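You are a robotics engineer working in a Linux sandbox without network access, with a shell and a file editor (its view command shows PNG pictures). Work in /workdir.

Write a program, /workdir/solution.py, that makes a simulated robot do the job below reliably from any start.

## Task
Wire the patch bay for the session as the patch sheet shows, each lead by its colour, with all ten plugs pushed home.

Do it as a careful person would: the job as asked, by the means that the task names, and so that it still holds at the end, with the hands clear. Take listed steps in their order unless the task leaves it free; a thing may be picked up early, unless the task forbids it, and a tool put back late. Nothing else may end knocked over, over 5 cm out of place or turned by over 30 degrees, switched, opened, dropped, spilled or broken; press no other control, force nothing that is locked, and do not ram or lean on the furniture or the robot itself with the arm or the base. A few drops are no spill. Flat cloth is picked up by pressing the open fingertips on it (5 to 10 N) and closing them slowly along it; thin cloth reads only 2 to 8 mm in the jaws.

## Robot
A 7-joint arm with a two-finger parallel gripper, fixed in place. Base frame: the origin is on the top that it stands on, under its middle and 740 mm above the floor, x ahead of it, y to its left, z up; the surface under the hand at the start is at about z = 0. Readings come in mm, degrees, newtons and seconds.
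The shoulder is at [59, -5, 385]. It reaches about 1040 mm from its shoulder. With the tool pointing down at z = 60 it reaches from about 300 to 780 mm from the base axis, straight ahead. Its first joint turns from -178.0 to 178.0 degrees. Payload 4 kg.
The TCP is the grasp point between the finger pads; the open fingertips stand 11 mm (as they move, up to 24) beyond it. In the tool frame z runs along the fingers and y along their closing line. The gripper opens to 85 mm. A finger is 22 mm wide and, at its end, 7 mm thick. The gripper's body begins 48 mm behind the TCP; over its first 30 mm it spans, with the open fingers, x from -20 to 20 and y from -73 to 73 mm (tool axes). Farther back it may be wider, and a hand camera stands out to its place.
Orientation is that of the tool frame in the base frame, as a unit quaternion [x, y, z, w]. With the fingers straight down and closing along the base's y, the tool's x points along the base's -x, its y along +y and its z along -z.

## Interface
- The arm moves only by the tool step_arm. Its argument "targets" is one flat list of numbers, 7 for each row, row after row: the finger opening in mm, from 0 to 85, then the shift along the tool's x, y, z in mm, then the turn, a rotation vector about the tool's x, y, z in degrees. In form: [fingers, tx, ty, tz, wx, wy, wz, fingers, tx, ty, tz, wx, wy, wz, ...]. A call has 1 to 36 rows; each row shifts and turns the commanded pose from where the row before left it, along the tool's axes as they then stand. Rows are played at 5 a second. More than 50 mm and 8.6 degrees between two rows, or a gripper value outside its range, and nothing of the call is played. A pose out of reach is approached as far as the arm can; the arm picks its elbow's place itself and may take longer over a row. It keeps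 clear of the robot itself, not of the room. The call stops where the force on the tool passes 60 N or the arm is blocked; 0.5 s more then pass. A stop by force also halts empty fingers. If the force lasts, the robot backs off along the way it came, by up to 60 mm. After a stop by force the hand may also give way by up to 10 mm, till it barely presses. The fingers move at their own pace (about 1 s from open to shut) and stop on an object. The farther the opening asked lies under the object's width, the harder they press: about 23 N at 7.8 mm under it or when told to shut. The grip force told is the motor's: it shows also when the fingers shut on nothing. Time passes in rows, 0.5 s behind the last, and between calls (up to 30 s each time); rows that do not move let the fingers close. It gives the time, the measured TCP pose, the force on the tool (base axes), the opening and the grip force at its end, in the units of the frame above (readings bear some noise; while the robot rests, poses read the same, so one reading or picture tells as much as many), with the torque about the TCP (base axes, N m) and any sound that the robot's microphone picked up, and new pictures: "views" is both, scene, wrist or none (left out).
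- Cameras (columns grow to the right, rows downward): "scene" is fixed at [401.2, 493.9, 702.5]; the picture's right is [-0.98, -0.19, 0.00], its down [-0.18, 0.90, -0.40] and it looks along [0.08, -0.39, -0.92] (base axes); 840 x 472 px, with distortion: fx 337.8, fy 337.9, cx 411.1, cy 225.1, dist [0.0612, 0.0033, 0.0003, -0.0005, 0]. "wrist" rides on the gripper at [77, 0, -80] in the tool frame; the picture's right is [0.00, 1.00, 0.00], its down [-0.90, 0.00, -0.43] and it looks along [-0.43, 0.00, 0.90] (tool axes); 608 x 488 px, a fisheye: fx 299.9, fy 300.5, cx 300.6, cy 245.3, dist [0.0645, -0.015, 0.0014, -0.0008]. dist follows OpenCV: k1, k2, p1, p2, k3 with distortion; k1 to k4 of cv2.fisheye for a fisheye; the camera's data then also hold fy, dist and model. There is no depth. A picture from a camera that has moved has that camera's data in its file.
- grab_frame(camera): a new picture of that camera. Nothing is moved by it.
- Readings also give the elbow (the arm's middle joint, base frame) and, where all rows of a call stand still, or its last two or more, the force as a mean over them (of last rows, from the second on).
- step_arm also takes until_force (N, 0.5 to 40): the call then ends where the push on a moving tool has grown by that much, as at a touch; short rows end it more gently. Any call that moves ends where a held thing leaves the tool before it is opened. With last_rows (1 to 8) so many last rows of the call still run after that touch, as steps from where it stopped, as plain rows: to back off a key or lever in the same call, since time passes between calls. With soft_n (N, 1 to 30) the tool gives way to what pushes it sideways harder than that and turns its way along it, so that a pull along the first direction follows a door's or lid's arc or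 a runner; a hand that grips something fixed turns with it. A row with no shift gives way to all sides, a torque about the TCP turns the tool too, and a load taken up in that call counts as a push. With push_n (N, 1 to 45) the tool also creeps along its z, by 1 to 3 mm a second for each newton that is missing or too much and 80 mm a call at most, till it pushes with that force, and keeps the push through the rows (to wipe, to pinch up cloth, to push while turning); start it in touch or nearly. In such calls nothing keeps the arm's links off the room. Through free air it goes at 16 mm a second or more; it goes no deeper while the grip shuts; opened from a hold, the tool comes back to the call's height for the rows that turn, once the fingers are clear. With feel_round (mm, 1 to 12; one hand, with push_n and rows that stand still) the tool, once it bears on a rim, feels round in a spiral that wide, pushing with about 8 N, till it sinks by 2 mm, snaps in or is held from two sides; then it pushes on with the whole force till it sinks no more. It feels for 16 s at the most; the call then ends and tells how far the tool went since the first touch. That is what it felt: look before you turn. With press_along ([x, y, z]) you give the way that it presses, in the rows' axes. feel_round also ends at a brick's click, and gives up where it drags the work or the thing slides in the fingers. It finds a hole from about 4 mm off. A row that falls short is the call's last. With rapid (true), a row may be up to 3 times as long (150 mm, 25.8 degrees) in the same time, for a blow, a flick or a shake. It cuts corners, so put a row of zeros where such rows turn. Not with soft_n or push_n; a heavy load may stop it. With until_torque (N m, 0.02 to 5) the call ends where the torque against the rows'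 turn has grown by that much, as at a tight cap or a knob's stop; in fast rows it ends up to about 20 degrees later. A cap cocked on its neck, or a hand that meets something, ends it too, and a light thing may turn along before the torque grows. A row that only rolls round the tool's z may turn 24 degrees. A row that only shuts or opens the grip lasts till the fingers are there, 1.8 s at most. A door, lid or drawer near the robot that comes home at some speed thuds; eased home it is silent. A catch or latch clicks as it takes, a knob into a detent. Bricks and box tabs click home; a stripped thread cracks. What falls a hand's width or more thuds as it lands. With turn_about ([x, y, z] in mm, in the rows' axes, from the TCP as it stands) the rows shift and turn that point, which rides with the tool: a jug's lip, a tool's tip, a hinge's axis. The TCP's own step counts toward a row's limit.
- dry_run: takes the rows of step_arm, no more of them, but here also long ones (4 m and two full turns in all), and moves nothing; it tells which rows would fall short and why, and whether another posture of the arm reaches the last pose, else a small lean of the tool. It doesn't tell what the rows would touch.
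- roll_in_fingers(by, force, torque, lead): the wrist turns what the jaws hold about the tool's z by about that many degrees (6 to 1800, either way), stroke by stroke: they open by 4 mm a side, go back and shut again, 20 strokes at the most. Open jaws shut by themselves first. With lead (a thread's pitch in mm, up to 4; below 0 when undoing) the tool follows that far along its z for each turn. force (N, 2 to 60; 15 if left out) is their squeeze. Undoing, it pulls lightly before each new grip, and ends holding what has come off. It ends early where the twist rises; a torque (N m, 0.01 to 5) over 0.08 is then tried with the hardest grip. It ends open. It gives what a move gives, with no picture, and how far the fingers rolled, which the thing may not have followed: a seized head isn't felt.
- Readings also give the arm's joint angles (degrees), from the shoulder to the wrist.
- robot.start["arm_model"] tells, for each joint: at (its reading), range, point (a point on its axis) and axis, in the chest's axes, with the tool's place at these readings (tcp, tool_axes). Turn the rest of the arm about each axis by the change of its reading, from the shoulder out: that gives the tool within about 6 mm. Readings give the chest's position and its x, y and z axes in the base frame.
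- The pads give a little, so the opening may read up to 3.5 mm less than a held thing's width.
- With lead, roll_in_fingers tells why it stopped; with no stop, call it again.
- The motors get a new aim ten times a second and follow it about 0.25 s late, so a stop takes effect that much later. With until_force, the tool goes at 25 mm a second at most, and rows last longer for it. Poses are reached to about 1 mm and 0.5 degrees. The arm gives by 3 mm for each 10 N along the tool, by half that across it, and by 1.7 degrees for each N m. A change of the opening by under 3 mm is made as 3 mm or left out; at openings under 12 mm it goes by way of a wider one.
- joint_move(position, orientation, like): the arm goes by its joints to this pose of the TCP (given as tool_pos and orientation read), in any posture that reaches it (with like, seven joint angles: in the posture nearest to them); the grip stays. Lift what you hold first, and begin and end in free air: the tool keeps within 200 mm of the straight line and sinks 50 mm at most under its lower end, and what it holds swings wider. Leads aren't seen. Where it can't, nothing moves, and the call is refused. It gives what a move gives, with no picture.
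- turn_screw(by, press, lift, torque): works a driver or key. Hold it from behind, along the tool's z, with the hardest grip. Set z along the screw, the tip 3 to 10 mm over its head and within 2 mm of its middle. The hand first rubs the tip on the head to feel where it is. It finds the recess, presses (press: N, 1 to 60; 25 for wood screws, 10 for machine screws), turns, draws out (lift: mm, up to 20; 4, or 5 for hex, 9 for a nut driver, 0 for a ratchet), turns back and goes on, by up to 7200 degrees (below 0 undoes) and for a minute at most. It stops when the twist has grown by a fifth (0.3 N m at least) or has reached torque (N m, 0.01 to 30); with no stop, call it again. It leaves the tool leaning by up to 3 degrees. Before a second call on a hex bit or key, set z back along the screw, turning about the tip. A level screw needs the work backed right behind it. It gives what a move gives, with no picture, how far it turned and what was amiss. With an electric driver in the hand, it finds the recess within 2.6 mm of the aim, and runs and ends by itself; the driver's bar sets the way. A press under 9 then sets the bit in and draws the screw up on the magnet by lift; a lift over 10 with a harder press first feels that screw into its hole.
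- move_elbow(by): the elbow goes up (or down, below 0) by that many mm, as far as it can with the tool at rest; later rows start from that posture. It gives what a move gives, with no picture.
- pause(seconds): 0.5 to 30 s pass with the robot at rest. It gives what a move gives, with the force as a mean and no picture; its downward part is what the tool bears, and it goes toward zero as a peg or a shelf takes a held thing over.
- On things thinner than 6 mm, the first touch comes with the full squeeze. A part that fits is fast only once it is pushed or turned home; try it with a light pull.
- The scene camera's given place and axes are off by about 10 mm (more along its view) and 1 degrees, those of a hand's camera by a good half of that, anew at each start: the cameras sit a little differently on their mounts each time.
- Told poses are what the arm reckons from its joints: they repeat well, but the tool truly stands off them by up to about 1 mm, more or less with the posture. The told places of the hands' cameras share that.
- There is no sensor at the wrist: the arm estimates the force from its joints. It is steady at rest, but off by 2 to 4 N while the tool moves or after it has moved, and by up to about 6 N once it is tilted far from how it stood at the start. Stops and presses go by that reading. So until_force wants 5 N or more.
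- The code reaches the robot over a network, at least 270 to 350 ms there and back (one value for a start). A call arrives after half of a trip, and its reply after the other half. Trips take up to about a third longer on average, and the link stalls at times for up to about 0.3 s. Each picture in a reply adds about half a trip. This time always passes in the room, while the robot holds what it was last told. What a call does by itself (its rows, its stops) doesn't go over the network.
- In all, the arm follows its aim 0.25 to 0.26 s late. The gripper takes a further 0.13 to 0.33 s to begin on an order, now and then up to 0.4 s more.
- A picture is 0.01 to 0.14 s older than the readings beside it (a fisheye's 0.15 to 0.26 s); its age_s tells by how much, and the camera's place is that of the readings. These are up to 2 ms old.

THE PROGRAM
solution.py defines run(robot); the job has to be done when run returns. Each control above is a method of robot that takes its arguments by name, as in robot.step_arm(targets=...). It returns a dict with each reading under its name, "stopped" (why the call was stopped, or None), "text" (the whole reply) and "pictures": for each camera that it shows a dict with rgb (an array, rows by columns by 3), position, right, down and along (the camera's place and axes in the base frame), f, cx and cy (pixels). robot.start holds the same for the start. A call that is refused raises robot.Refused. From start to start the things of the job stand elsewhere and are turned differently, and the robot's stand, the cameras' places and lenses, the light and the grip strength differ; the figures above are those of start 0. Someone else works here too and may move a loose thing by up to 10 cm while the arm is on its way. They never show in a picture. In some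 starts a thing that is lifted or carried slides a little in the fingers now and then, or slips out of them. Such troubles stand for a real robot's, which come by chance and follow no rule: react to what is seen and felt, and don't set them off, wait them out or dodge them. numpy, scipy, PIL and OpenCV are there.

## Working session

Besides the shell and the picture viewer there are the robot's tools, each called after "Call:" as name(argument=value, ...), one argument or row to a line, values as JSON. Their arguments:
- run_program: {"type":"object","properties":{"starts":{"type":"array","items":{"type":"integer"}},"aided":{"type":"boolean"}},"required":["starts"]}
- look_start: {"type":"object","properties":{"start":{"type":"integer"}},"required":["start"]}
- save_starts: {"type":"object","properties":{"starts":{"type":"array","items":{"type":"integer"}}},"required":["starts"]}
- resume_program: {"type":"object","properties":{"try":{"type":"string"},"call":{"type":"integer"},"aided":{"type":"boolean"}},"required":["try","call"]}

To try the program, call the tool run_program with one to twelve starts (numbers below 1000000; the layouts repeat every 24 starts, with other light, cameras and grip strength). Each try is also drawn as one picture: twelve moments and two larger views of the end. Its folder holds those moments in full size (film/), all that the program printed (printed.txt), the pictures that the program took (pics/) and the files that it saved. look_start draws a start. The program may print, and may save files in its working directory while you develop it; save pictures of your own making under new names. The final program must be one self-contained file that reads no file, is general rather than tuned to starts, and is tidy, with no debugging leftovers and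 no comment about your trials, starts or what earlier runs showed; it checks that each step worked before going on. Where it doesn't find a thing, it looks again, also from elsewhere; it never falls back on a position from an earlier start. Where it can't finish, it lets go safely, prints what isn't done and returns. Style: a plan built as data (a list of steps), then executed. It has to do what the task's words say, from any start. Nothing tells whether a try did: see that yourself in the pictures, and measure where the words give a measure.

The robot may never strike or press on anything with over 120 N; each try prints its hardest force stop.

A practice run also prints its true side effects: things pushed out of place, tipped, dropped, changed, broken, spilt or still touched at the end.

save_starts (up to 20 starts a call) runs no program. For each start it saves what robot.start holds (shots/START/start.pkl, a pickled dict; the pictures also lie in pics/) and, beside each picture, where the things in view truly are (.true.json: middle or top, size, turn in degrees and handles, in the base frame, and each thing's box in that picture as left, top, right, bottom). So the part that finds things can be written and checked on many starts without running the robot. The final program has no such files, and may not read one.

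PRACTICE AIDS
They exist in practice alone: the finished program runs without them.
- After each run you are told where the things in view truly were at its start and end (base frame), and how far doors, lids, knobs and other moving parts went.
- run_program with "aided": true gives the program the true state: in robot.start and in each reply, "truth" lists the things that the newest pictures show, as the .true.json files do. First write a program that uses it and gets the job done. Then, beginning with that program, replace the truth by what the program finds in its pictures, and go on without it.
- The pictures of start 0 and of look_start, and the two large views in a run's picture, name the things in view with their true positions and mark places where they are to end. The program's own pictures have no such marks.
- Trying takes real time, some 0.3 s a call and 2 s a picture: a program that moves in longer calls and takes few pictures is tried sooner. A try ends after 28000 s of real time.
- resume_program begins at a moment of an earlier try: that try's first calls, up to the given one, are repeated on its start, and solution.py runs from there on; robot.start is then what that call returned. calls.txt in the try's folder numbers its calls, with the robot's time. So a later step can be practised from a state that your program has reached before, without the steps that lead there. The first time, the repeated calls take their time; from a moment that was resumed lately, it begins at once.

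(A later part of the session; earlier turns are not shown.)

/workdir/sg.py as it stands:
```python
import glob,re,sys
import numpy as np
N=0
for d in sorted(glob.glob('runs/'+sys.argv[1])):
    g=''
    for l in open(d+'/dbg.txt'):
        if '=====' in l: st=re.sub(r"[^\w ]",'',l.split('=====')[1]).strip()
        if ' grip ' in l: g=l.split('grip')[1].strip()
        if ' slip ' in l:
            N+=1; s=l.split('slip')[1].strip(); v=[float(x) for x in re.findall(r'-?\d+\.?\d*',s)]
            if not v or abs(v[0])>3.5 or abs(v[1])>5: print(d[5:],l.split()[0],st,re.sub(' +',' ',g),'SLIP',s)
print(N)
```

View /workdir/v/a.png

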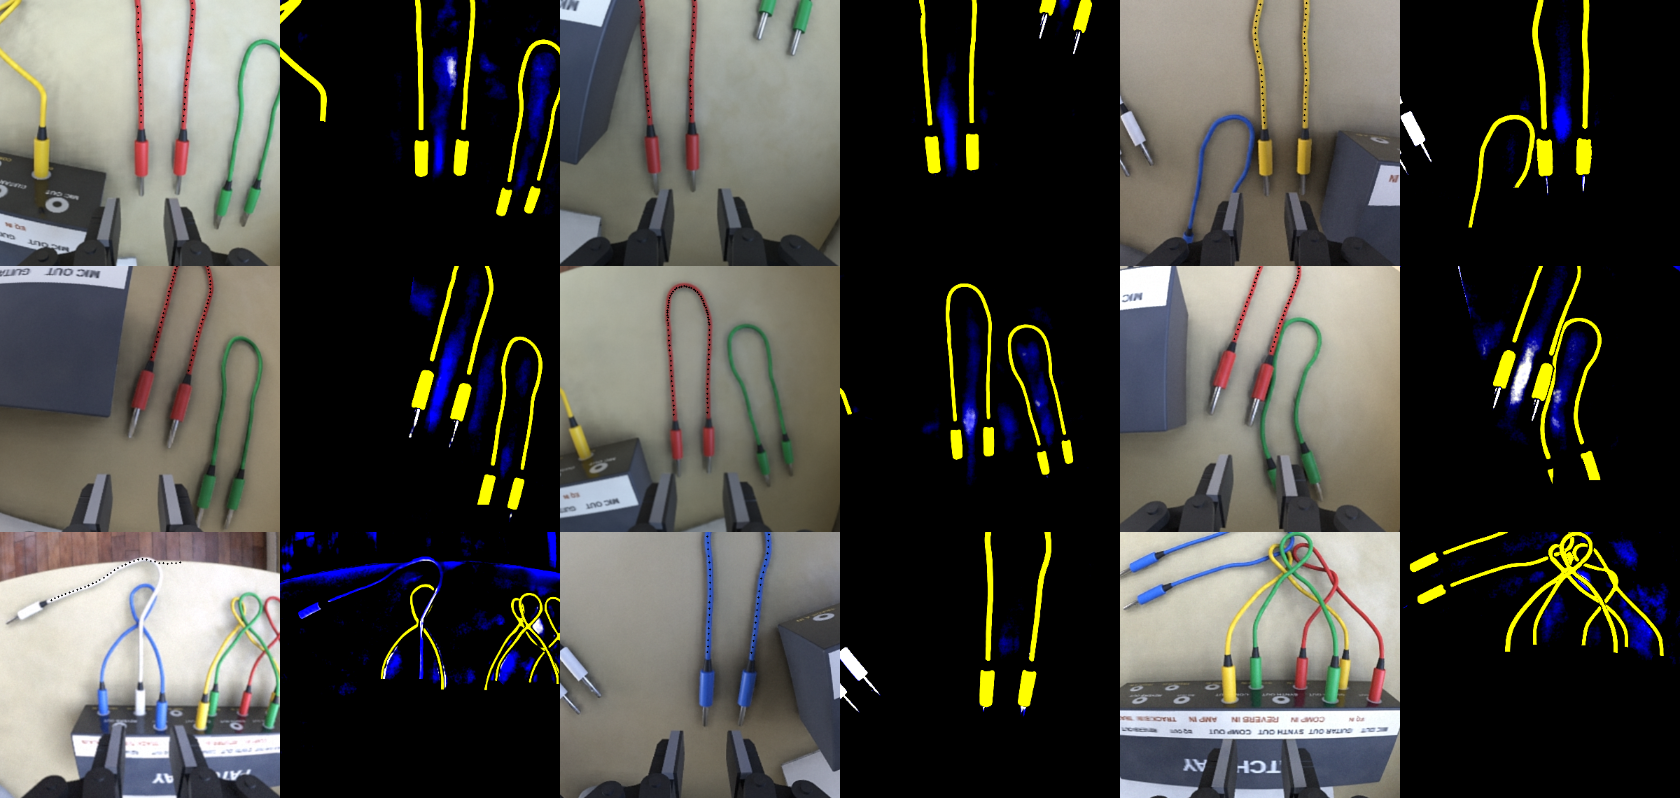

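Call:
run_program(
  starts=[47,37,24,27,30,1,2,4,9,10,12,15],
  aided=true,
)

```text
start 47: the program ran to its end; ended at 733 s after 211 calls; force stops 0; side effects: none; picture: runs/017_start47/film.png
truly, at the start (base frame, mm): red patch lead middle [840.0, -294.0, 3.0]; red plug middle [758.0, -388.0, 7.0], turned 129.0 degrees; red plug middle [731.0, -355.0, 7.0], turned 129.0 degrees; yellow patch lead middle [443.0, 41.0, 3.0]; yellow plug middle [366.0, -57.0, 7.0], turned 132.0 degrees; yellow plug middle [338.0, -26.0, 7.0], turned 132.0 degrees; blue patch lead middle [379.0, 104.0, 3.0]; blue plug middle [310.0, -1.0, 7.0], turned 137.0 degrees; blue plug middle [280.0, 28.0, 7.0], turned 137.0 degrees; green patch lead middle [865.0, -387.0, 3.0]; green plug middle [816.0, -502.0, 7.0], turned 148.0 degrees; green plug middle [781.0, -480.0, 7.0], turned 148.0 degrees; white patch lead middle [264.0, 41.0, 3.0]; white plug middle [193.0, -63.0, 7.0], turned 119.0 degrees; white plug middle [173.0, -26.0, 7.0], turned 119.0 degrees
truly, at the end (base frame, mm): red patch lead middle [747.0, -167.0, 30.0]; red plug middle [637.0, -217.0, 32.0], turned 137.0 degrees; red plug middle [699.0, -274.0, 71.0], turned 138.0 degrees; yellow patch lead middle [692.0, -127.0, 30.0]; yellow plug middle [575.0, -160.0, 71.0], turned 137.0 degrees; yellow plug middle [678.0, -255.0, 32.0], turned 138.0 degrees; blue patch lead middle [583.0, -17.0, 28.0]; blue plug middle [472.0, -65.0, 32.0], turned 137.0 degrees; blue plug middle [534.0, -122.0, 71.0], turned 138.0 degrees; green patch lead middle [704.0, -128.0, 31.0]; green plug middle [596.0, -179.0, 32.0], turned 137.0 degrees; green plug middle [657.0, -236.0, 71.0], turned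 137.0 degrees; white patch lead middle [553.0, 11.0, 38.0]; white plug middle [513.0, -103.0, 32.0], turned 137.0 degrees; white plug middle [493.0, -84.0, 71.0], turned 137.0 degrees; patch bay middle [538.0, -221.0, 46.0], turned 137.0 degrees
10 of 10 plugs are home.

start 37: the program ran to its end; ended at 980 s after 285 calls; force stops 0; side effects: none; picture: runs/017_start37/film.png
truly, at the start (base frame, mm): red patch lead middle [698.0, -372.0, 3.0]; red plug middle [641.0, -476.0, 7.0], turned 151.0 degrees; red plug middle [604.0, -456.0, 7.0], turned 151.0 degrees; yellow patch lead middle [443.0, 80.0, 3.0]; yellow plug middle [383.0, -30.0, 7.0], turned 142.0 degrees; yellow plug middle [350.0, -4.0, 7.0], turned 142.0 degrees; blue patch lead middle [422.0, 159.0, 3.0]; blue plug middle [355.0, 54.0, 7.0], turned 138.0 degrees; blue plug middle [324.0, 83.0, 7.0], turned 138.0 degrees; green patch lead middle [842.0, -440.0, 3.0]; green plug middle [760.0, -534.0, 7.0], turned 129.0 degrees; green plug middle [733.0, -501.0, 7.0], turned 129.0 degrees; white patch lead middle [269.0, 135.0, 3.0]; white plug middle [195.0, 35.0, 7.0], turned 134.0 degrees; white plug middle [166.0, 65.0, 7.0], turned 134.0 degrees; patch bay middle [547.0, -220.0, 46.0], turned 133.0 degrees
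truly, at the end (base frame, mm): red patch lead middle [771.0, -190.0, 28.0]; red plug middle [703.0, -286.0, 71.0], turned 132.0 degrees; red plug middle [646.0, -224.0, 32.0], turned 132.0 degrees; yellow patch lead middle [708.0, -140.0, 29.0]; yellow plug middle [589.0, -163.0, 71.0], turned 132.0 degrees; yellow plug middle [683.0, -265.0, 32.0], turned 133.0 degrees; blue patch lead middle [610.0, -23.0, 28.0]; blue plug middle [494.0, -60.0, 32.0], turned 132.0 degrees; blue plug middle [551.0, -121.0, 71.0], turned 133.0 degrees; green patch lead middle [720.0, -141.0, 30.0]; green plug middle [608.0, -183.0, 32.0], turned 133.0 degrees; green plug middle [665.0, -245.0, 71.0], turned 133.0 degrees; white patch lead middle [608.0, -5.0, 41.0]; white plug middle [532.0, -101.0, 32.0], turned 133.0 degrees; white plug middle [513.0, -80.0, 71.0], turned 133.0 degrees; patch bay middle [547.0, -220.0, 46.0], turned 133.0 degrees
10 of 10 plugs are home.

start 24: the program ran to its end; ended at 709 s after 198 calls; force stops 0; side effects: none; picture: runs/017_start24/film.png
truly, at the start (base frame, mm): red patch lead middle [849.0, 168.0, 3.0]; red plug middle [812.0, 49.0, 7.0], turned 153.0 degrees; yellow patch lead middle [255.0, 387.0, 3.0]; yellow plug middle [304.0, 272.0, 7.0], turned -166.0 degrees; yellow plug middle [263.0, 262.0, 7.0], turned -166.0 degrees; blue patch lead middle [209.0, 173.0, 3.0]; blue plug middle [179.0, 52.0, 7.0], turned 156.0 degrees; blue plug middle [141.0, 69.0, 7.0], turned 156.0 degrees; green patch lead middle [892.0, 296.0, 4.0]; green plug middle [906.0, 172.0, 7.0], turned 177.0 degrees; green plug middle [867.0, 174.0, 8.0], turned 178.0 degrees; white patch lead middle [83.0, 395.0, 3.0];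 white plug middle [127.0, 279.0, 7.0], turned -169.0 degrees; white plug middle [86.0, 271.0, 7.0], turned -169.0 degrees; patch bay middle [537.0, 167.0, 46.0], turned 172.0 degrees
truly, at the end (base frame, mm): red patch lead middle [673.0, 335.0, 45.0]; red plug middle [616.0, 227.0, 32.0], turned 172.0 degrees; red plug middle [699.0, 215.0, 71.0], turned 172.0 degrees; yellow patch lead middle [611.0, 331.0, 28.0]; yellow plug middle [533.0, 239.0, 71.0], turned 172.0 degrees; yellow plug middle [671.0, 219.0, 32.0], turned 173.0 degrees; blue patch lead middle [459.0, 360.0, 28.0]; blue plug middle [394.0, 258.0, 32.0], turned 171.0 degrees; blue plug middle [477.0, 246.0, 71.0], turned 172.0 degrees; green patch lead middle [624.0, 335.0, 28.0]; green plug middle [560.0, 235.0, 32.0], turned 172.0 degrees; green plug middle [643.0, 223.0, 71.0], turned 172.0 degrees; white patch lead middle [446.0, 372.0, 40.0]; white plug middle [449.0, 250.0, 32.0], turned 172.0 degrees; white plug middle [422.0, 254.0, 71.0], turned 172.0 degrees; patch bay middle [537.0, 167.0, 46.0], turned 172.0 degrees
10 of 10 plugs are home.

start 27: the program ran to its end; ended at 649 s after 181 calls; force stops 0; side effects: none; picture: runs/017_start27/film.png
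truly, at the start (base frame, mm): red patch lead middle [785.0, 278.0, 3.0]; red plug middle [806.0, 155.0, 7.0], turned -180.0 degrees; red plug middle [764.0, 155.0, 7.0], turned -180.0 degrees; yellow patch lead middle [270.0, 268.0, 3.0]; yellow plug middle [294.0, 145.0, 7.0], turned -179.0 degrees; yellow plug middle [252.0, 144.0, 7.0], turned -179.0 degrees; blue patch lead middle [147.0, 191.0, 3.0]; blue plug middle [175.0, 69.0, 7.0], turned -177.0 degrees; blue plug middle [133.0, 67.0, 7.0], turned -177.0 degrees; green patch lead middle [890.0, 216.0, 3.0]; green plug middle [911.0, 93.0, 7.0], turned -180.0 degrees; green plug middle [869.0, 93.0, 7.0], turned -180.0 degrees; white patch lead middle [86.0, 378.0, 3.0]; white plug middle [112.0, 257.0, 7.0], turned -179.0 degrees; white plug middle [72.0, 254.0, 7.0], turned -177.0 degrees
truly, at the end (base frame, mm): red patch lead middle [685.0, 282.0, 34.0]; red plug middle [613.0, 184.0, 32.0], turned 166.0 degrees; red plug middle [694.0, 164.0, 71.0], turned 167.0 degrees; yellow patch lead middle [624.0, 281.0, 30.0]; yellow plug middle [667.0, 171.0, 32.0], turned 167.0 degrees; yellow plug middle [531.0, 203.0, 71.0], turned 166.0 degrees; blue patch lead middle [470.0, 332.0, 28.0]; blue plug middle [395.0, 236.0, 32.0], turned 166.0 degrees; blue plug middle [477.0, 217.0, 71.0], turned 167.0 degrees; green patch lead middle [633.0, 294.0, 39.0]; green plug middle [558.0, 197.0, 32.0], turned 167.0 degrees; green plug middle [640.0, 177.0, 71.0], turned 166.0 degrees; white patch lead middle [460.0, 345.0, 42.0]; white plug middle [449.0, 223.0, 32.0], turned 167.0 degrees; white plug middle [422.0, 230.0, 71.0], turned 167.0 degrees; patch bay middle [528.0, 132.0, 46.0], turned 166.0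 degrees
10 of 10 plugs are home.

start 30: the program ran to its end; ended at 744 s after 211 calls; force stops 0; side effects: none; picture: runs/017_start30/film.png
truly, at the start (base frame, mm): red patch lead middle [814.0, -305.0, 3.0]; red plug middle [733.0, -400.0, 7.0], turned 130.0 degrees; yellow patch lead middle [418.0, 16.0, 3.0]; yellow plug middle [337.0, -79.0, 7.0], turned 130.0 degrees; yellow plug middle [310.0, -47.0, 7.0], turned 130.0 degrees; blue patch lead middle [360.0, 65.0, 3.0]; blue plug middle [276.0, -28.0, 7.0], turned 128.0 degrees; blue plug middle [250.0, 5.0, 7.0], turned 128.0 degrees; green patch lead middle [771.0, -406.0, 3.0]; green plug middle [735.0, -513.0, 7.0], turned 169.0 degrees; green plug middle [694.0, -505.0, 7.0], turned 169.0 degrees; white patch lead middle [358.0, 167.0, 3.0]; white plug middle [259.0, 91.0, 7.0], turned 118.0 degrees; white plug middle [239.0, 128.0, 7.0], turned 118.0 degrees; patch bay middle [522.0, -235.0, 46.0], turned 148.0 degrees; patch sheet middle [313.0, -399.0, 133.0], turned 134.0 degrees
truly, at the end (base frame, mm): red patch lead middle [720.0, -147.0, 32.0]; red plug middle [619.0, -214.0, 32.0], turned 147.0 degrees; red plug middle [689.0, -259.0, 71.0], turned 148.0 degrees; yellow patch lead middle [655.0, -116.0, 28.0]; yellow plug middle [548.0, -169.0, 71.0], turned 147.0 degrees; yellow plug middle [665.0, -244.0, 32.0], turned 148.0 degrees; blue patch lead middle [532.0, -28.0, 28.0]; blue plug middle [430.0, -94.0, 32.0], turned 147.0 degrees; blue plug middle [500.0, -138.0, 71.0], turned 148.0 degrees; green patch lead middle [666.0, -113.0, 30.0]; green plug middle [571.0, -184.0, 32.0], turned 147.0 degrees; green plug middle [642.0, -229.0, 71.0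], turned 148.0 degrees; white patch lead middle [526.0, -12.0, 41.0]; white plug middle [477.0, -124.0, 32.0], turned 148.0 degrees; white plug middle [453.0, -109.0, 71.0], turned 148.0 degrees; patch bay middle [522.0, -235.0, 46.0], turned 148.0 degrees
10 of 10 plugs are home.

start 1: the program ran to its end; ended at 1111 s after 324 calls; force stops 0; side effects: none; picture: runs/017_start1/film.png
truly, at the start (base frame, mm): red patch lead middle [705.0, -342.0, 3.0]; red plug middle [668.0, -461.0, 7.0], turned 153.0 degrees; red plug middle [631.0, -442.0, 7.0], turned 153.0 degrees; yellow patch lead middle [437.0, 47.0, 3.0]; yellow plug middle [365.0, -55.0, 7.0], turned 135.0 degrees; yellow plug middle [335.0, -26.0, 7.0], turned 135.0 degrees; blue patch lead middle [332.0, 66.0, 3.0]; blue plug middle [262.0, -37.0, 7.0], turned 136.0 degrees; blue plug middle [232.0, -8.0, 7.0], turned 136.0 degrees; green patch lead middle [766.0, -476.0, 3.0]; green plug middle [700.0, -582.0, 7.0], turned 138.0 degrees; green plug middle [668.0, -554.0, 7.0], turned 138.0 degrees; white patch lead middle [272.0, 154.0, 3.0]; white plug middle [204.0, 49.0, 7.0], turned 137.0 degrees; white plug middle [173.0, 78.0, 7.0], turned 137.0 degrees
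truly, at the end (base frame, mm): red patch lead middle [675.0, -176.0, 25.0]; red plug middle [651.0, -287.0, 71.0], turned 143.0 degrees; red plug middle [585.0, -236.0, 32.0], turned 142.0 degrees; yellow patch lead middle [629.0, -144.0, 24.0]; yellow plug middle [519.0, -184.0, 71.0], turned 142.0 degrees; yellow plug middle [629.0, -270.0, 32.0], turned 143.0 degrees; blue patch lead middle [516.0, -42.0, 29.0]; blue plug middle [408.0, -98.0, 32.0], turned 142.0 degrees; blue plug middle [474.0, -150.0, 71.0], turned 143.0 degrees; green patch lead middle [642.0, -148.0, 24.0]; green plug middle [541.0, -201.0, 32.0], turned 142.0 degrees; green plug middle [607.0, -252.0, 71.0], turned 142.0 degrees; white patch lead middle [511.0, -25.0, 41.0]; white plug middle [452.0, -132.0, 32.0], turned 142.0 degrees; white plug middle [430.0, -115.0, 71.0], turned 142.0 degrees; patch bay middle [487.0, -248.0, 46.0], turned 142.0 degrees
10 of 10 plugs are home.

start 2: the program ran to its end; ended at 954 s after 282 calls; force stops 0; side effects: none; picture: runs/017_start2/film.png
truly, at the start (base frame, mm): red patch lead middle [761.0, 239.0, 3.0]; red plug middle [789.0, 117.0, 7.0], turned -177.0 degrees; yellow patch lead middle [266.0, 221.0, 3.0]; yellow plug middle [288.0, 98.0, 7.0], turned -179.0 degrees; yellow plug middle [246.0, 97.0, 7.0], turned -179.0 degrees; blue patch lead middle [230.0, 330.0, 3.0]; blue plug middle [221.0, 206.0, 7.0], turned 166.0 degrees; blue plug middle [180.0, 216.0, 7.0], turned 166.0 degrees; green patch lead middle [866.0, 298.0, 3.0]; green plug middle [907.0, 180.0, 7.0], turned -171.0 degrees; green plug middle [865.0, 173.0, 7.0], turned -171.0 degrees; white patch lead middle [115.0, 362.0, 3.0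]; white plug middle [134.0, 238.0, 7.0], turned 179.0 degrees; white plug middle [92.0, 239.0, 7.0], turned 179.0 degrees; patch bay middle [525.0, 155.0, 46.0], turned 171.0 degrees; patch sheet middle [646.0, -76.0, 133.0], turned -174.0 degrees
truly, at the end (base frame, mm): red patch lead middle [638.0, 308.0, 31.0]; red plug middle [687.0, 201.0, 71.0], turned 172.0 degrees; red plug middle [605.0, 214.0, 32.0], turned 171.0 degrees; yellow patch lead middle [597.0, 316.0, 24.0]; yellow plug middle [522.0, 227.0, 71.0], turned 171.0 degrees; yellow plug middle [659.0, 205.0, 32.0], turned 172.0 degrees; blue patch lead middle [451.0, 349.0, 28.0]; blue plug middle [383.0, 248.0, 32.0], turned 171.0 degrees; blue plug middle [466.0, 235.0, 71.0], turned 171.0 degrees; green patch lead middle [623.0, 324.0, 39.0]; green plug middle [550.0, 223.0, 32.0], turned 171.0 degrees; green plug middle [632.0, 209.0, 71.0], turned 171.0 degrees; white patch lead middle [438.0, 362.0, 40.0]; white plug middle [438.0, 239.0, 32.0], turned 171.0 degrees; white plug middle [411.0, 244.0, 71.0], turned 171.0 degrees; patch bay middle [525.0, 155.0, 46.0], turned 171.0 degrees
10 of 10 plugs are home.

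start 4: the program ran to its end; ended at 646 s after 189 calls; force stops 0; side effects: none; picture: runs/017_start4/film.png
truly, at the start (base frame, mm): red patch lead middle [828.0, -207.0, 3.0]; red plug middle [753.0, -308.0, 7.0], turned 135.0 degrees; red plug middle [725.0, -276.0, 7.0], turned 132.0 degrees; yellow patch lead middle [544.0, 96.0, 3.0]; yellow plug middle [464.0, -1.0, 7.0], turned 131.0 degrees; yellow plug middle [437.0, 30.0, 7.0], turned 132.0 degrees; blue patch lead middle [398.0, 18.0, 3.0]; blue plug middle [314.0, -73.0, 7.0], turned 106.0 degrees; blue plug middle [302.0, -33.0, 7.0], turned 106.0 degrees; green patch lead middle [869.0, -292.0, 3.0]; green plug middle [853.0, -416.0, 7.0], turned 163.0 degrees; green plug middle [813.0, -404.0, 7.0], turned 164.0 degrees; white patch lead middle [278.0, 107.0, 3.0]; white plug middle [184.0, 24.0, 7.0], turned 122.0 degrees; white plug middle [162.0, 60.0, 7.0], turned 122.0 degrees
truly, at the end (base frame, mm): red patch lead middle [725.0, -200.0, 28.0]; red plug middle [664.0, -308.0, 71.0], turned 134.0 degrees; red plug middle [606.0, -248.0, 32.0], turned 133.0 degrees; yellow patch lead middle [667.0, -163.0, 27.0]; yellow plug middle [548.0, -187.0, 71.0], turned 133.0 degrees; yellow plug middle [645.0, -288.0, 32.0], turned 134.0 degrees; blue patch lead middle [569.0, -49.0, 36.0]; blue plug middle [452.0, -85.0, 32.0], turned 133.0 degrees; blue plug middle [510.0, -146.0, 71.0], turned 133.0 degrees; green patch lead middle [679.0, -164.0, 30.0]; green plug middle [568.0, -207.0, 32.0], turned 134.0 degrees; green plug middle [625.0, -268.0, 71.0], turned 134.0 degrees; white patch lead middle [565.0, -29.0, 42.0]; white plug middle [490.0, -126.0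, 32.0], turned 134.0 degrees; white plug middle [471.0, -105.0, 71.0], turned 134.0 degrees; patch bay middle [507.0, -245.0, 46.0], turned 134.0 degrees
10 of 10 plugs are home.

start 9: the program ran to its end; ended at 658 s after 191 calls; force stops 0; side effects: none; picture: runs/017_start9/film.png
truly, at the start (base frame, mm): red patch lead middle [688.0, 406.0, 3.0]; red plug middle [718.0, 284.0, 7.0], turned -176.0 degrees; red plug middle [676.0, 281.0, 7.0], turned -176.0 degrees; yellow patch lead middle [275.0, 341.0, 3.0]; yellow plug middle [311.0, 220.0, 7.0], turned -173.0 degrees; yellow plug middle [269.0, 215.0, 7.0], turned -173.0 degrees; blue patch lead middle [153.0, 195.0, 3.0]; blue plug middle [195.0, 86.0, 7.0], turned -155.0 degrees; blue plug middle [157.0, 69.0, 7.0], turned -155.0 degrees; green patch lead middle [888.0, 178.0, 3.0]; green plug middle [909.0, 55.0, 7.0], turned 180.0 degrees; green plug middle [867.0, 55.0, 7.0], turned 180.0 degrees; white patch lead middle [30.0, 368.0, 3.0]; white plug middle [112.0, 274.0, 7.0], turned -149.0 degrees; white plug middle [77.0, 252.0, 7.0], turned -149.0 degrees; patch bay middle [537.0, 156.0, 46.0], turned 180.0 degrees
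truly, at the end (base frame, mm): red patch lead middle [655.0, 343.0, 28.0]; red plug middle [691.0, 225.0, 71.0], turned 180.0 degrees; red plug middle [607.0, 225.0, 32.0], turned 179.0 degrees; yellow patch lead middle [589.0, 329.0, 30.0]; yellow plug middle [524.0, 226.0, 71.0], turned 179.0 degrees; yellow plug middle [663.0, 225.0, 32.0], turned -180.0 degrees; blue patch lead middle [433.0, 336.0, 27.0]; blue plug middle [384.0, 227.0, 32.0], turned 179.0 degrees; blue plug middle [467.0, 226.0, 71.0], turned 180.0 degrees; green patch lead middle [597.0, 337.0, 31.0]; green plug middle [552.0, 226.0, 32.0], turned 179.0 degrees; green plug middle [635.0, 225.0, 71.0], turned 180.0 degrees; white patch lead middle [422.0, 347.0, 42.0]; white plug middle [439.0, 227.0, 32.0], turned 179.0 degrees; white plug middle [411.0, 227.0, 71.0], turned 180.0 degrees; patch bay middle [537.0, 156.0, 46.0], turned 180.0 degrees
10 of 10 plugs are home.

start 10: the program ran to its end; ended at 636 s after 173 calls; force stops 0; side effects: none; picture: runs/017_start10/film.png
truly, at the start (base frame, mm): red patch lead middle [692.0, -313.0, 3.0]; red plug middle [636.0, -425.0, 7.0], turned 144.0 degrees; yellow patch lead middle [395.0, 13.0, 5.0]; yellow plug middle [305.0, -74.0, 9.0], turned -40.0 degrees; yellow plug middle [285.0, -25.0, 7.0], turned -80.0 degrees; blue patch lead middle [276.0, 56.0, 3.0]; blue plug middle [206.0, -44.0, 7.0], turned 133.0 degrees; blue plug middle [171.0, -18.0, 7.0], turned 133.0 degrees; green patch lead middle [730.0, -476.0, 3.0]; green plug middle [660.0, -579.0, 7.0], turned 136.0 degrees; green plug middle [630.0, -550.0, 7.0], turned 136.0 degrees; white patch lead middle [235.0, 249.0, 3.0]; white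 plug middle [200.0, 129.0, 7.0], turned 154.0 degrees; white plug middle [162.0, 147.0, 7.0], turned 154.0 degrees; patch sheet middle [247.0, -366.0, 133.0], turned 138.0 degrees; patch bay middle [434.0, -250.0, 46.0], turned 134.0 degrees
truly, at the end (base frame, mm): red patch lead middle [631.0, -199.0, 32.0]; red plug middle [592.0, -311.0, 71.0], turned 135.0 degrees; red plug middle [533.0, -252.0, 32.0], turned 133.0 degrees; yellow patch lead middle [593.0, -166.0, 31.0]; yellow plug middle [571.0, -292.0, 32.0], turned -45.0 degrees; yellow plug middle [474.0, -192.0, 71.0], turned -46.0 degrees; blue patch lead middle [490.0, -51.0, 28.0]; blue plug middle [376.0, -92.0, 32.0], turned 134.0 degrees; blue plug middle [435.0, -151.0, 71.0], turned 135.0 degrees; green patch lead middle [605.0, -165.0, 34.0]; green plug middle [494.0, -212.0, 32.0], turned 134.0 degrees; green plug middle [552.0, -272.0, 71.0], turned 134.0 degrees; white patch lead middle [487.0, -32.0, 40.0]; white plug middle [416.0, -131.0, 32.0], turned 134.0 degrees; white plug middle [396.0, -111.0, 71.0], turned 134.0 degrees; patch bay middle [433.0, -251.0, 46.0], turned 134.0 degrees
10 of 10 plugs are home.

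start 12: the program ran to its end; ended at 683 s after 187 calls; force stops 0; side effects: none; picture: runs/017_start12/film.png
truly, at the start (base frame, mm): red patch lead middle [795.0, 322.0, 3.0]; red plug middle [800.0, 197.0, 7.0], turned 173.0 degrees; red plug middle [758.0, 202.0, 7.0], turned 173.0 degrees; yellow patch lead middle [291.0, 257.0, 3.0]; yellow plug middle [296.0, 132.0, 7.0], turned 173.0 degrees; yellow plug middle [254.0, 137.0, 7.0], turned 173.0 degrees; blue patch lead middle [211.0, 376.0, 3.0]; blue plug middle [215.0, 251.0, 7.0], turned 172.0 degrees; blue plug middle [174.0, 257.0, 7.0], turned 172.0 degrees; green patch lead middle [878.0, 293.0, 3.0]; green plug middle [883.0, 168.0, 7.0], turned 172.0 degrees; green plug middle [841.0, 174.0, 7.0], turned 172.0 degrees; white patch lead middle [30.0, 377.0, 3.0]; white plug middle [111.0, 281.0, 7.0], turned -149.0 degrees; white plug middle [74.0, 260.0, 7.0], turned -149.0 degrees; patch bay middle [524.0, 182.0, 46.0], turned 173.0 degrees
truly, at the end (base frame, mm): red patch lead middle [664.0, 349.0, 32.0]; red plug middle [602.0, 244.0, 32.0], turned 173.0 degrees; red plug middle [685.0, 233.0, 71.0], turned 173.0 degrees; yellow patch lead middle [600.0, 341.0, 28.0]; yellow plug middle [657.0, 237.0, 32.0], turned 174.0 degrees; yellow plug middle [519.0, 253.0, 71.0], turned 173.0 degrees; blue patch lead middle [444.0, 373.0, 28.0]; blue plug middle [380.0, 270.0, 32.0], turned 173.0 degrees; blue plug middle [463.0, 260.0, 71.0], turned 173.0 degrees; green patch lead middle [614.0, 351.0, 29.0]; green plug middle [547.0, 250.0, 32.0], turned 173.0 degrees; green plug middle [630.0, 240.0, 71.0], turned 173.0 degrees; white patch lead middle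 [430.0, 385.0, 40.0]; white plug middle [435.0, 263.0, 32.0], turned 174.0 degrees; white plug middle [407.0, 266.0, 71.0], turned 173.0 degrees; patch bay middle [524.0, 182.0, 46.0], turned 173.0 degrees
10 of 10 plugs are home.

start 15: the program ran to its end; ended at 623 s after 178 calls; force stops 0; side effects: none; picture: runs/017_start15/film.png
truly, at the start (base frame, mm): red patch lead middle [688.0, -426.0, 3.0]; red plug middle [636.0, -540.0, 7.0], turned 146.0 degrees; red plug middle [601.0, -516.0, 7.0], turned 146.0 degrees; yellow patch lead middle [392.0, 18.0, 3.0]; yellow plug middle [330.0, -91.0, 7.0], turned 141.0 degrees; yellow plug middle [298.0, -64.0, 7.0], turned 141.0 degrees; blue patch lead middle [345.0, 71.0, 3.0]; blue plug middle [268.0, -27.0, 7.0], turned 132.0 degrees; blue plug middle [240.0, 4.0, 7.0], turned 132.0 degrees; green patch lead middle [858.0, -364.0, 3.0]; green plug middle [786.0, -466.0, 7.0], turned 135.0 degrees; green plug middle [756.0, -436.0, 7.0], turned 135.0 degrees; white patch lead middle [284.0, 155.0, 3.0]; white plug middle [226.0, 44.0, 7.0], turned 143.0 degrees; white plug middle [192.0, 70.0, 7.0], turned 143.0 degrees; patch bay middle [467.0, -272.0, 46.0], turned 138.0 degrees
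truly, at the end (base frame, mm): red patch lead middle [676.0, -215.0, 31.0]; red plug middle [566.0, -266.0, 32.0], turned 138.0 degrees; red plug middle [628.0, -322.0, 71.0], turned 139.0 degrees; yellow patch lead middle [620.0, -177.0, 28.0]; yellow plug middle [503.0, -211.0, 71.0], turned 138.0 degrees; yellow plug middle [607.0, -303.0, 32.0], turned 139.0 degrees; blue patch lead middle [510.0, -69.0, 29.0]; blue plug middle [399.0, -118.0, 32.0], turned 138.0 degrees; blue plug middle [461.0, -173.0, 71.0], turned 139.0 degrees; green patch lead middle [631.0, -176.0, 30.0]; green plug middle [524.0, -229.0, 32.0], turned 138.0 degrees; green plug middle [587.0, -285.0, 71.0], turned 138.0 degrees; white patch lead middle [505.0, -50.0, 40.0]; white plug middle [441.0, -154.0, 32.0], turned 138.0 degrees; white plug middle [419.0, -136.0, 71.0], turned 139.0 degrees; patch bay middle [467.0, -272.0, 46.0], turned 138.0 degrees
10 of 10 plugs are home.
```

```bash
cd /workdir; cp -r src src_017; cat > s.sh <<'E'
#!/bin/bash
python3 sm.py "$1" | sed 's/STOP(stopped in row \([0-9]*\):*)/S\1/g' | cut -c10-700
E
chmod +x s.sh; ./s.sh '017*'; python3 sg.py '017*'
```

```text
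1: #57 Ri1 s160 s172 s178 s166 s184 S21 !fingers landed on somethin | #137 Ri1 S22 s130 !fingers did not close on a | #145 Ri1 S23 !fingers landed on somethin | #150 Ri1 s172 s110 !fingers did not close on a | #271 Ri1 s160 !fingers did not close on a | #282 Ri1 S22 !fingers landed on somethin | #287 Ri1 s130 s0 |
2: #56 Ri1 s154 s154 s136 s142 !fingers did not close on a | #100 Ri1 s148 s166 s160 s172 s160 S22 !fingers landed on somethin |
4: #70 Go1 s110 s0 |
9: #69 Go1 s110 s0 | #111 Bi5 s50 s0 |
10:
12: #39 Ro0 s136 s0 |
15:
24: #40 Go1 s110 s0 | #98 Ri1 s50 s0 |
27: #101 Bi5 s50 s0 |
30: #44 Ro0 s178 s0 | #70 Ri1 s130 s0 | #97 Go1 s110 s0 |
37: #76 Go1 s110 s0 S6 gap 21.4 | #108 Gi2 s50 s50 s50 s50 s90 s50 !no green could be gripped  | #166 Gi2 s50 S1 s110 !fingers did not close on a | #188 Gi2 s90 s0 |
47: #42 Ro0 s90 s0 | #69 Ri1 s50 s0 | #96 Go1 s110 s0 |
017_start30 #89 red in 1 s0/26[18, 0] short 0.4 w 13.6 [ 3.7 0. -5. ] [0. 1. 2.] SLIP [ 4.3 -0.4]
120
```

```bash
cd /workdir && ls && wc -l src/*.py && cat mk.sh && cat src/a_head.py src/e_arm.py
```

```text
cam.py
cl.py
d.sh
ed.py
lay.py
ld.py
lg.py
lib.py
mk.sh
pics
pv.py
runs
s.sh
sg.py
sh.py
shots
sl.py
sm.py
solution.py
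src
src_015
src_016
src_017
start0
t1.py
t10.py
t11.py
t12.py
t13.py
t14.py
t15.py
t16.py
t17.py
t18.py
t19.py
t2.py
t20.py
t21.py
t22.py
t3.py
t4.py
t5.py
t6.py
t7.py
t8.py
t9.py
tp.py
v
wb.py
  189 src/a_head.py
  270 src/b_shot.py
   30 src/c_sheet.py
  157 src/d_plug.py
  144 src/e_arm.py
   97 src/f_grasp.py
  558 src/g_job.py
   68 src/h_run.py
   20 src/x1.py
   34 src/x2.py
   15 src/x3.py
   12 src/x4.py
   37 src/x_base.py
   38 src/x_log.py
 1669 total
#!/bin/bash
# mk.sh [dev file]: join the parts; a dev file is appended for practice only
cd /workdir; cat src/[a-h]_*.py > lib.py; cat lib.py $@ > solution.py; python3 -c "import solution"
"""Wire a patch bay as its patch sheet shows.

The hand camera is calibrated on the bay's sockets, and the wiring is read from the
sheet's diagram. Then each plug is found, gripped by its barrel, and twisted into its
socket till it snaps home. Lengths are in mm, angles in degrees, forces in newtons.
"""
import contextlib
import functools
import itertools
from collections import namedtuple

import cv2
import numpy as np
from scipy.optimize import least_squares
from scipy.spatial.transform import Rotation

X, Y, Z = np.eye(3)

# The bay's frame: origin under the middle of its face, x into it, y to the left, z up.
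BAY_DEPTH, BAY_LENGTH, BAY_HEIGHT = 120.0, 380.0, 92.0
SOCKET_STEP = 56.0
SOCKETS = {(row, i): np.array([0.0, first - SOCKET_STEP * i, height])
           for row, first, height in (("out", 154.0, 71.0), ("in", 126.0, 32.0))
           for i in range(6)}
RING_RADII = (3.7, 9.7)
STRIP_EDGES, STRIP_HEIGHT = (1.6, 36.7), 93.3

# The sheet's frame is like the bay's. Its diagram has a dot for each socket.
SHEET_DOTS = {(row, i): np.array([back, first - 60.9 * i, height])
              for row, back, first, height in (("out", 45.2, 167.0, 210.9), ("in", 24.5, 136.6, 174.9))
              for i in range(6)}
DOT_TINTS = {"red": (0.1, -0.9, -0.9), "yellow": (0.25, 0.05, -0.9), "blue": (-1.0, -0.6, 0.05),
             "green": (-0.9, -0.15, -0.7), "white": (0.2, 0.2, 0.2), None: (-1.0, -1.0, -1.0)}

# A plug along its axis, from the middle of its barrel.
BOOT_END, BARREL_END, PIN_END = -31.0, 19.0, 49.0
BARREL_RADIUS, PIN_RADIUS, CABLE_RADIUS = 7.0, 3.2, 2.5
PIN_LENGTH = PIN_END - BARREL_END
COLOURS = ("red", "yellow", "blue", "green", "white")
HUES = {"red": (0.86, 0.13), "yellow": (0.11, -0.8),    # log(R / G), log(B / G)
        "blue": (-0.52, 0.72), "green": (-0.77, -0.33)}

# The hand's frame: origin where a plug's axis lies between the pads, x away from the
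# camera (where a held plug points), y along the closing line, z towards the wrist.
GRIP_BEYOND_TCP = 17.4
TOOL_IN_HAND = np.diag([-1.0, 1.0, -1.0])
SHOULDER = np.array([60.0, 0.0, 385.0])
UPPER_ARM, FOREARM, HAND_LENGTH = 420.8, 314.3, 327.0
WRIST_REACH = (275.0, 726.0)
OPEN, SHUT = 26.0, 0.0
TRAVEL_HEIGHT, HOVER, SKIM = 125.0, 105.0, 25.0
TOUCH = 9.0                                  # a felt move ends at this force
TWIST = 6.0
PUSH_AHEAD = 15.0                            # aiming so far ahead of a plug pushes with about 16 N
GIVE = np.array([0.0, 0.04, -0.21])          # what offsets the arm's give, for each newton of push
GIVE_TURN = np.array([0.0, -0.09, -0.02])


class Trouble(Exception):
    """A step did not work out."""


class Snag(Trouble):
    """A lead holds the hand back."""


# ---------------------------------------------------------------- geometry

class Pose(namedtuple("Pose", "p R")):
    """A frame: its origin and, as columns, its axes."""

    def out(self, points):
        return np.asarray(points, float) @ self.R.T + self.p

    def into(self, points):
        return (np.asarray(points, float) - self.p) @ self.R

    def then(self, shift=(0, 0, 0), R=np.eye(3)):
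        return Pose(self.out(shift), self.R @ R)

    def inverse(self):
        return Pose(-self.p @ self.R, self.R.T)

    def seen_from(self, frame):
        return frame.inverse().then(*self)

    def at_height(self, z):
        return Pose(np.array([self.p[0], self.p[1], z]), self.R)

    @property
    def yaw(self):
        return bearing(self.R[:, 0])


def norm(v):
    return np.linalg.norm(v, axis=-1)


def unit(v):
    return v / np.maximum(norm(v), 1e-9)[..., None]


def bearing(v):
    return float(np.degrees(np.arctan2(v[1], v[0])))


def wrap(angle):
    return (angle + 180.0) % 360.0 - 180.0


def turn(vector):
    return Rotation.from_rotvec(vector, degrees=True).as_matrix()


def turn_of(R):
    return Rotation.from_matrix(R).as_rotvec(degrees=True)


def attitude(yaw=0.0, pitch=0.0, roll=0.0):
    """Axes turned by yaw, then rolled about their x, then leant back by pitch."""
    return Rotation.from_euler("ZXY", [yaw, roll, -pitch], degrees=True).as_matrix()


def flat_pose(x, y, yaw, z=0.0):
    return Pose(np.array([x, y, z], float), attitude(yaw))


def lean(up):
    """The least turn that takes z to up."""
    axis = np.cross(Z, up)
    return turn(unit(axis) * np.degrees(np.arctan2(norm(axis), up[2])))


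def corners(low, high):
    return np.array(list(itertools.product(*zip(low, high))), float)


class Box(namedtuple("Box", "pose low high")):
    def distance(self, points):
        q = self.pose.into(points)
        beyond = np.maximum(np.asarray(self.low) - q, q - np.asarray(self.high))
        return norm(np.maximum(beyond, 0)) + np.minimum(beyond.max(-1), 0)


def bay_box(bay):
    return Box(bay, (0, -BAY_LENGTH / 2, 0), (BAY_DEPTH, BAY_LENGTH / 2, BAY_HEIGHT))


def plug_box(plug, margin=0.0):
    r = BARREL_RADIUS + margin
    return Box(plug, (BOOT_END - margin, -r, -r), (BARREL_END + margin, r, r))


def seat(bay, socket, depth=PIN_LENGTH):
    """The pose of a plug whose tip is that deep in a socket."""
    return bay.then(SOCKETS[socket] + (depth - PIN_END) * X)


def sheet_boxes(sheet):
    """The leaning sheet and its stand, as steps."""
    return [Box(sheet, (-82 + 19 * k, -214, 0), (125, 214, 34 * (k + 1))) for k in range(8)]


BASE = flat_pose(0, 0, 0)
WELL_HELD = flat_pose(5, 0, 0)    # a plug in the hand
ROBOT_BOXES = [Box(BASE, (-80, -120, 62), (124, 238, 104)),    # mounting plate
               Box(BASE, (-98, -60, 0), (98, 60, 70)),         # pedestal
               Box(BASE, (-70, -98, 0), (70, 98, 70)),
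               Box(BASE, (10, -50, 100), (110, 50, 440)),      # the arm's column
               Box(BASE, (-80, 145, 100), (0, 225, 1000))]     # mast


@functools.lru_cache(None)
def hand_balls(opening):
    """Centres (hand frame) and radii of balls that fill the hand."""
    h = opening / 2
    tip = -7.0 + 13.4 * (max(opening - 8, 0) / 77) ** 2.2
    quarter = [(10, h + 1, tip + 1, 1), (10, h + 6, tip + 1, 1), (6, h + 7, tip + 15, 6),
               (6, h + 9, tip + 30, 7), (7, h + 17, tip + 42, 7), (7, h + 25, tip + 51, 8),
               (12, h + 7, tip + 45, 8), (4, h / 2 + 41, tip / 2 + 68, 10), (5, 57, 85, 10),
               (0, 22, 85, 20)]
    balls = [(sx * x, sy * y, z, r) for x, y, z, r in quarter for sx in (-1, 1) for sy in (-1, 1)]
    balls += [(0, 0, 45, 12), (0, 0, 122, 41), (0, 0, 180, 48), (0, 0, 250, 48), (0, 0, 327, 55),
              (-84, 0, 110, 24), (45, 12, 100, 20), (45, -12, 100, 20),
              (-60, 28, 155, 26), (-60, -28, 155, 26)]
    balls = np.array(balls, float)
    return balls[:, :3], balls[:, 3]


# ---------------------------------------------------------------- the arm

def wrist_of(hand):
    """From the shoulder to the wrist."""
    return hand.p + HAND_LENGTH * hand.R[:, 2] - SHOULDER


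def in_reach(hand, spare=0.0):
    """Whether the arm, with its elbow up, can take the hand there."""
    wrist = wrist_of(hand)
    far = norm(wrist)
    if not WRIST_REACH[0] + spare <= far <= WRIST_REACH[1] - spare:
        return False
    along = (UPPER_ARM ** 2 + far ** 2 - FOREARM ** 2) / (2 * far)
    across = unit(Z - wrist * wrist[2] / far ** 2)
    elbow = along * unit(wrist) + np.sqrt(UPPER_ARM ** 2 - along ** 2) * across
    return unit(elbow - wrist) @ hand.R[:, 2] > np.cos(np.radians(110))


def leant_into_reach(hand, spare=0.0):
    """The pose itself, or with the hand leant as little as brings it into reach."""
    wrist = wrist_of(hand)
    axis = unit(np.cross(Z, wrist)) * (1 if norm(wrist) < np.mean(WRIST_REACH) else -1)
    for angle in np.arange(0, 60, 0.5):
        leant = Pose(hand.p, turn(axis * angle) @ hand.R)
        if in_reach(leant, spare):
            return leant
    return hand


def winding(hand):
    """About where the last joint stands for this pose; it can't pass 180 degrees."""
    yaw = bearing(lean(hand.R[:, 2]).T @ hand.R[:, 0])
    return wrap(yaw - bearing(wrist_of(hand)) + 180)


def sweep(start, end, step, wound=None):
    """Poses along a straight line, turning the way that the last joint allows."""
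    first, last = winding(start), winding(end)
    if wound is not None:
        first = wound + wrap(first - wound)
    spin = last - first + wrap(bearing(wrist_of(end)) - bearing(wrist_of(start)))
    yaw = bearing(lean(start.R[:, 2]).T @ start.R[:, 0])
    tilt = np.degrees(norm(end.R[:, 2] - start.R[:, 2]))
    count = int(max(norm(end.p - start.p) / step, np.hypot(spin, tilt) / 7.5)) + 1
    between = [Pose(start.p + t * (end.p - start.p),
                    lean(unit(start.R[:, 2] + t * (end.R[:, 2] - start.R[:, 2])))
                    @ attitude(yaw + t * spin)) for t in np.arange(1, count) / count]
    return [leant_into_reach(pose) for pose in between] + [end]


def clearance(hands, boxes, opening=OPEN):
    """The least gap between the hand, at any of these poses, and the boxes."""
    centres, radii = hand_balls(opening)
    points = np.array([hand.out(centres) for hand in hands])
    return min(float((box.distance(points) - radii).min()) for box in boxes)


class Arm:
    """Moves the hand through poses, and keeps the newest readings."""

    def __init__(self, robot):
        self.robot = robot
        self.mount = np.zeros(6)
        self.opening = float(np.clip(robot.start["width"], 0, 85))
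        self.sounds = ""
        self.read(robot.start)
        self.aim = self.hand

    def read(self, reply):
        tool = Rotation.from_quat(reply["orientation"]).as_matrix()
        self.hand = Pose(reply["tool_pos"] + GRIP_BEYOND_TCP * tool[:, 2], tool @ TOOL_IN_HAND)
        self.force = np.array(reply.get("mean force", reply["wrist_force"]), float)
        self.width = reply["width"]
        self.joints = reply["joint angles"]
        self.sounds += " " + str(reply.get("heard", ""))
        self.picture = reply["pictures"].get("wrist")
        self.lost = "left the tool" in str(reply.get("stopped"))
        if reply.get("stopped"):
            self.aim = self.hand

    def rows_to(self, poses):
        rows, at = [], self.aim
        for pose in poses:
            shift, spin = pose.p - at.p, turn_of(at.R.T @ pose.R)
            parts = int(max(norm(shift) / 49, norm(spin) / 8.4)) + 1
            for k in range(parts):
                axes = at.R @ turn(spin * k / parts) @ TOOL_IN_HAND
                rows.append([self.opening, *(shift @ axes / parts), *(TOOL_IN_HAND @ spin / parts)])
            at = pose
        return rows

    def move(self, poses=(), opening=None, look=False, touching=False, guard=None):
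        """Go through the poses, one to a row, and come to rest. False if it was stopped."""
        if opening is not None:
            self.opening = opening
        rows = self.rows_to(poses) + [[self.opening] + [0] * 6] * 2
        self.aim = poses[-1] if len(poses) else self.aim
        options = {"until_force": guard} if guard else {}
        for first in range(0, len(rows), 36):
            reply = self.robot.step_arm(
                targets=[float(v) for row in rows[first:first + 36] for v in row],
                views="wrist" if look and first + 36 >= len(rows) else "none", **options)
            self.read(reply)
            if reply["stopped"]:
                return False
        if touching:
            return True
        # In free air the hand rests where the robot aims, which keeps our reckoning true.
        shift, spin = self.hand.p - self.aim.p, turn_of(self.hand.R @ self.aim.R.T)
        trust = 1.0 if norm(shift) > 1.6 or norm(spin) > 0.8 else 0.25
        self.aim = Pose(self.aim.p + trust * shift, turn(trust * spin) @ self.aim.R)
        return norm(shift) < 12 and norm(spin) < 4

    def grip(self):
        self.opening = SHUT
        self.read(self.robot.step_arm(targets=[SHUT, 0, 0, 0, 0, 0, 0] * 2, views="none"))

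    def route(self, stops, step=45.0):
        """Poses from the present aim through the stops."""
        stops = [leant_into_reach(stop) for stop in stops]
        wound = self.joints[6] + self.joints[4] * np.cos(np.radians(self.joints[5]))
        poses = sweep(self.aim, stops[0], step, wound)
        for start, end in zip(stops, stops[1:]):
            poses += sweep(start, end, step)
        return poses

    def line(self, end, step):
        """Poses along a short straight line."""
        count = int(norm(end.p - self.aim.p) / step) + 1
        spin = turn_of(end.R @ self.aim.R.T)
        return [Pose(self.aim.p + t * (end.p - self.aim.p), turn(t * spin) @ self.aim.R)
                for t in np.arange(1, count + 1) / count]

    def shot(self):
        """What the hand's camera sees now."""
        picture = self.picture or self.robot.grab_frame(camera="wrist")["pictures"]["wrist"]
        self.picture = None
        return Shot(picture, self.mount, self.hand, self.width)

    def scene_shot(self):
        return Shot(self.robot.grab_frame(camera="scene")["pictures"]["scene"])
```

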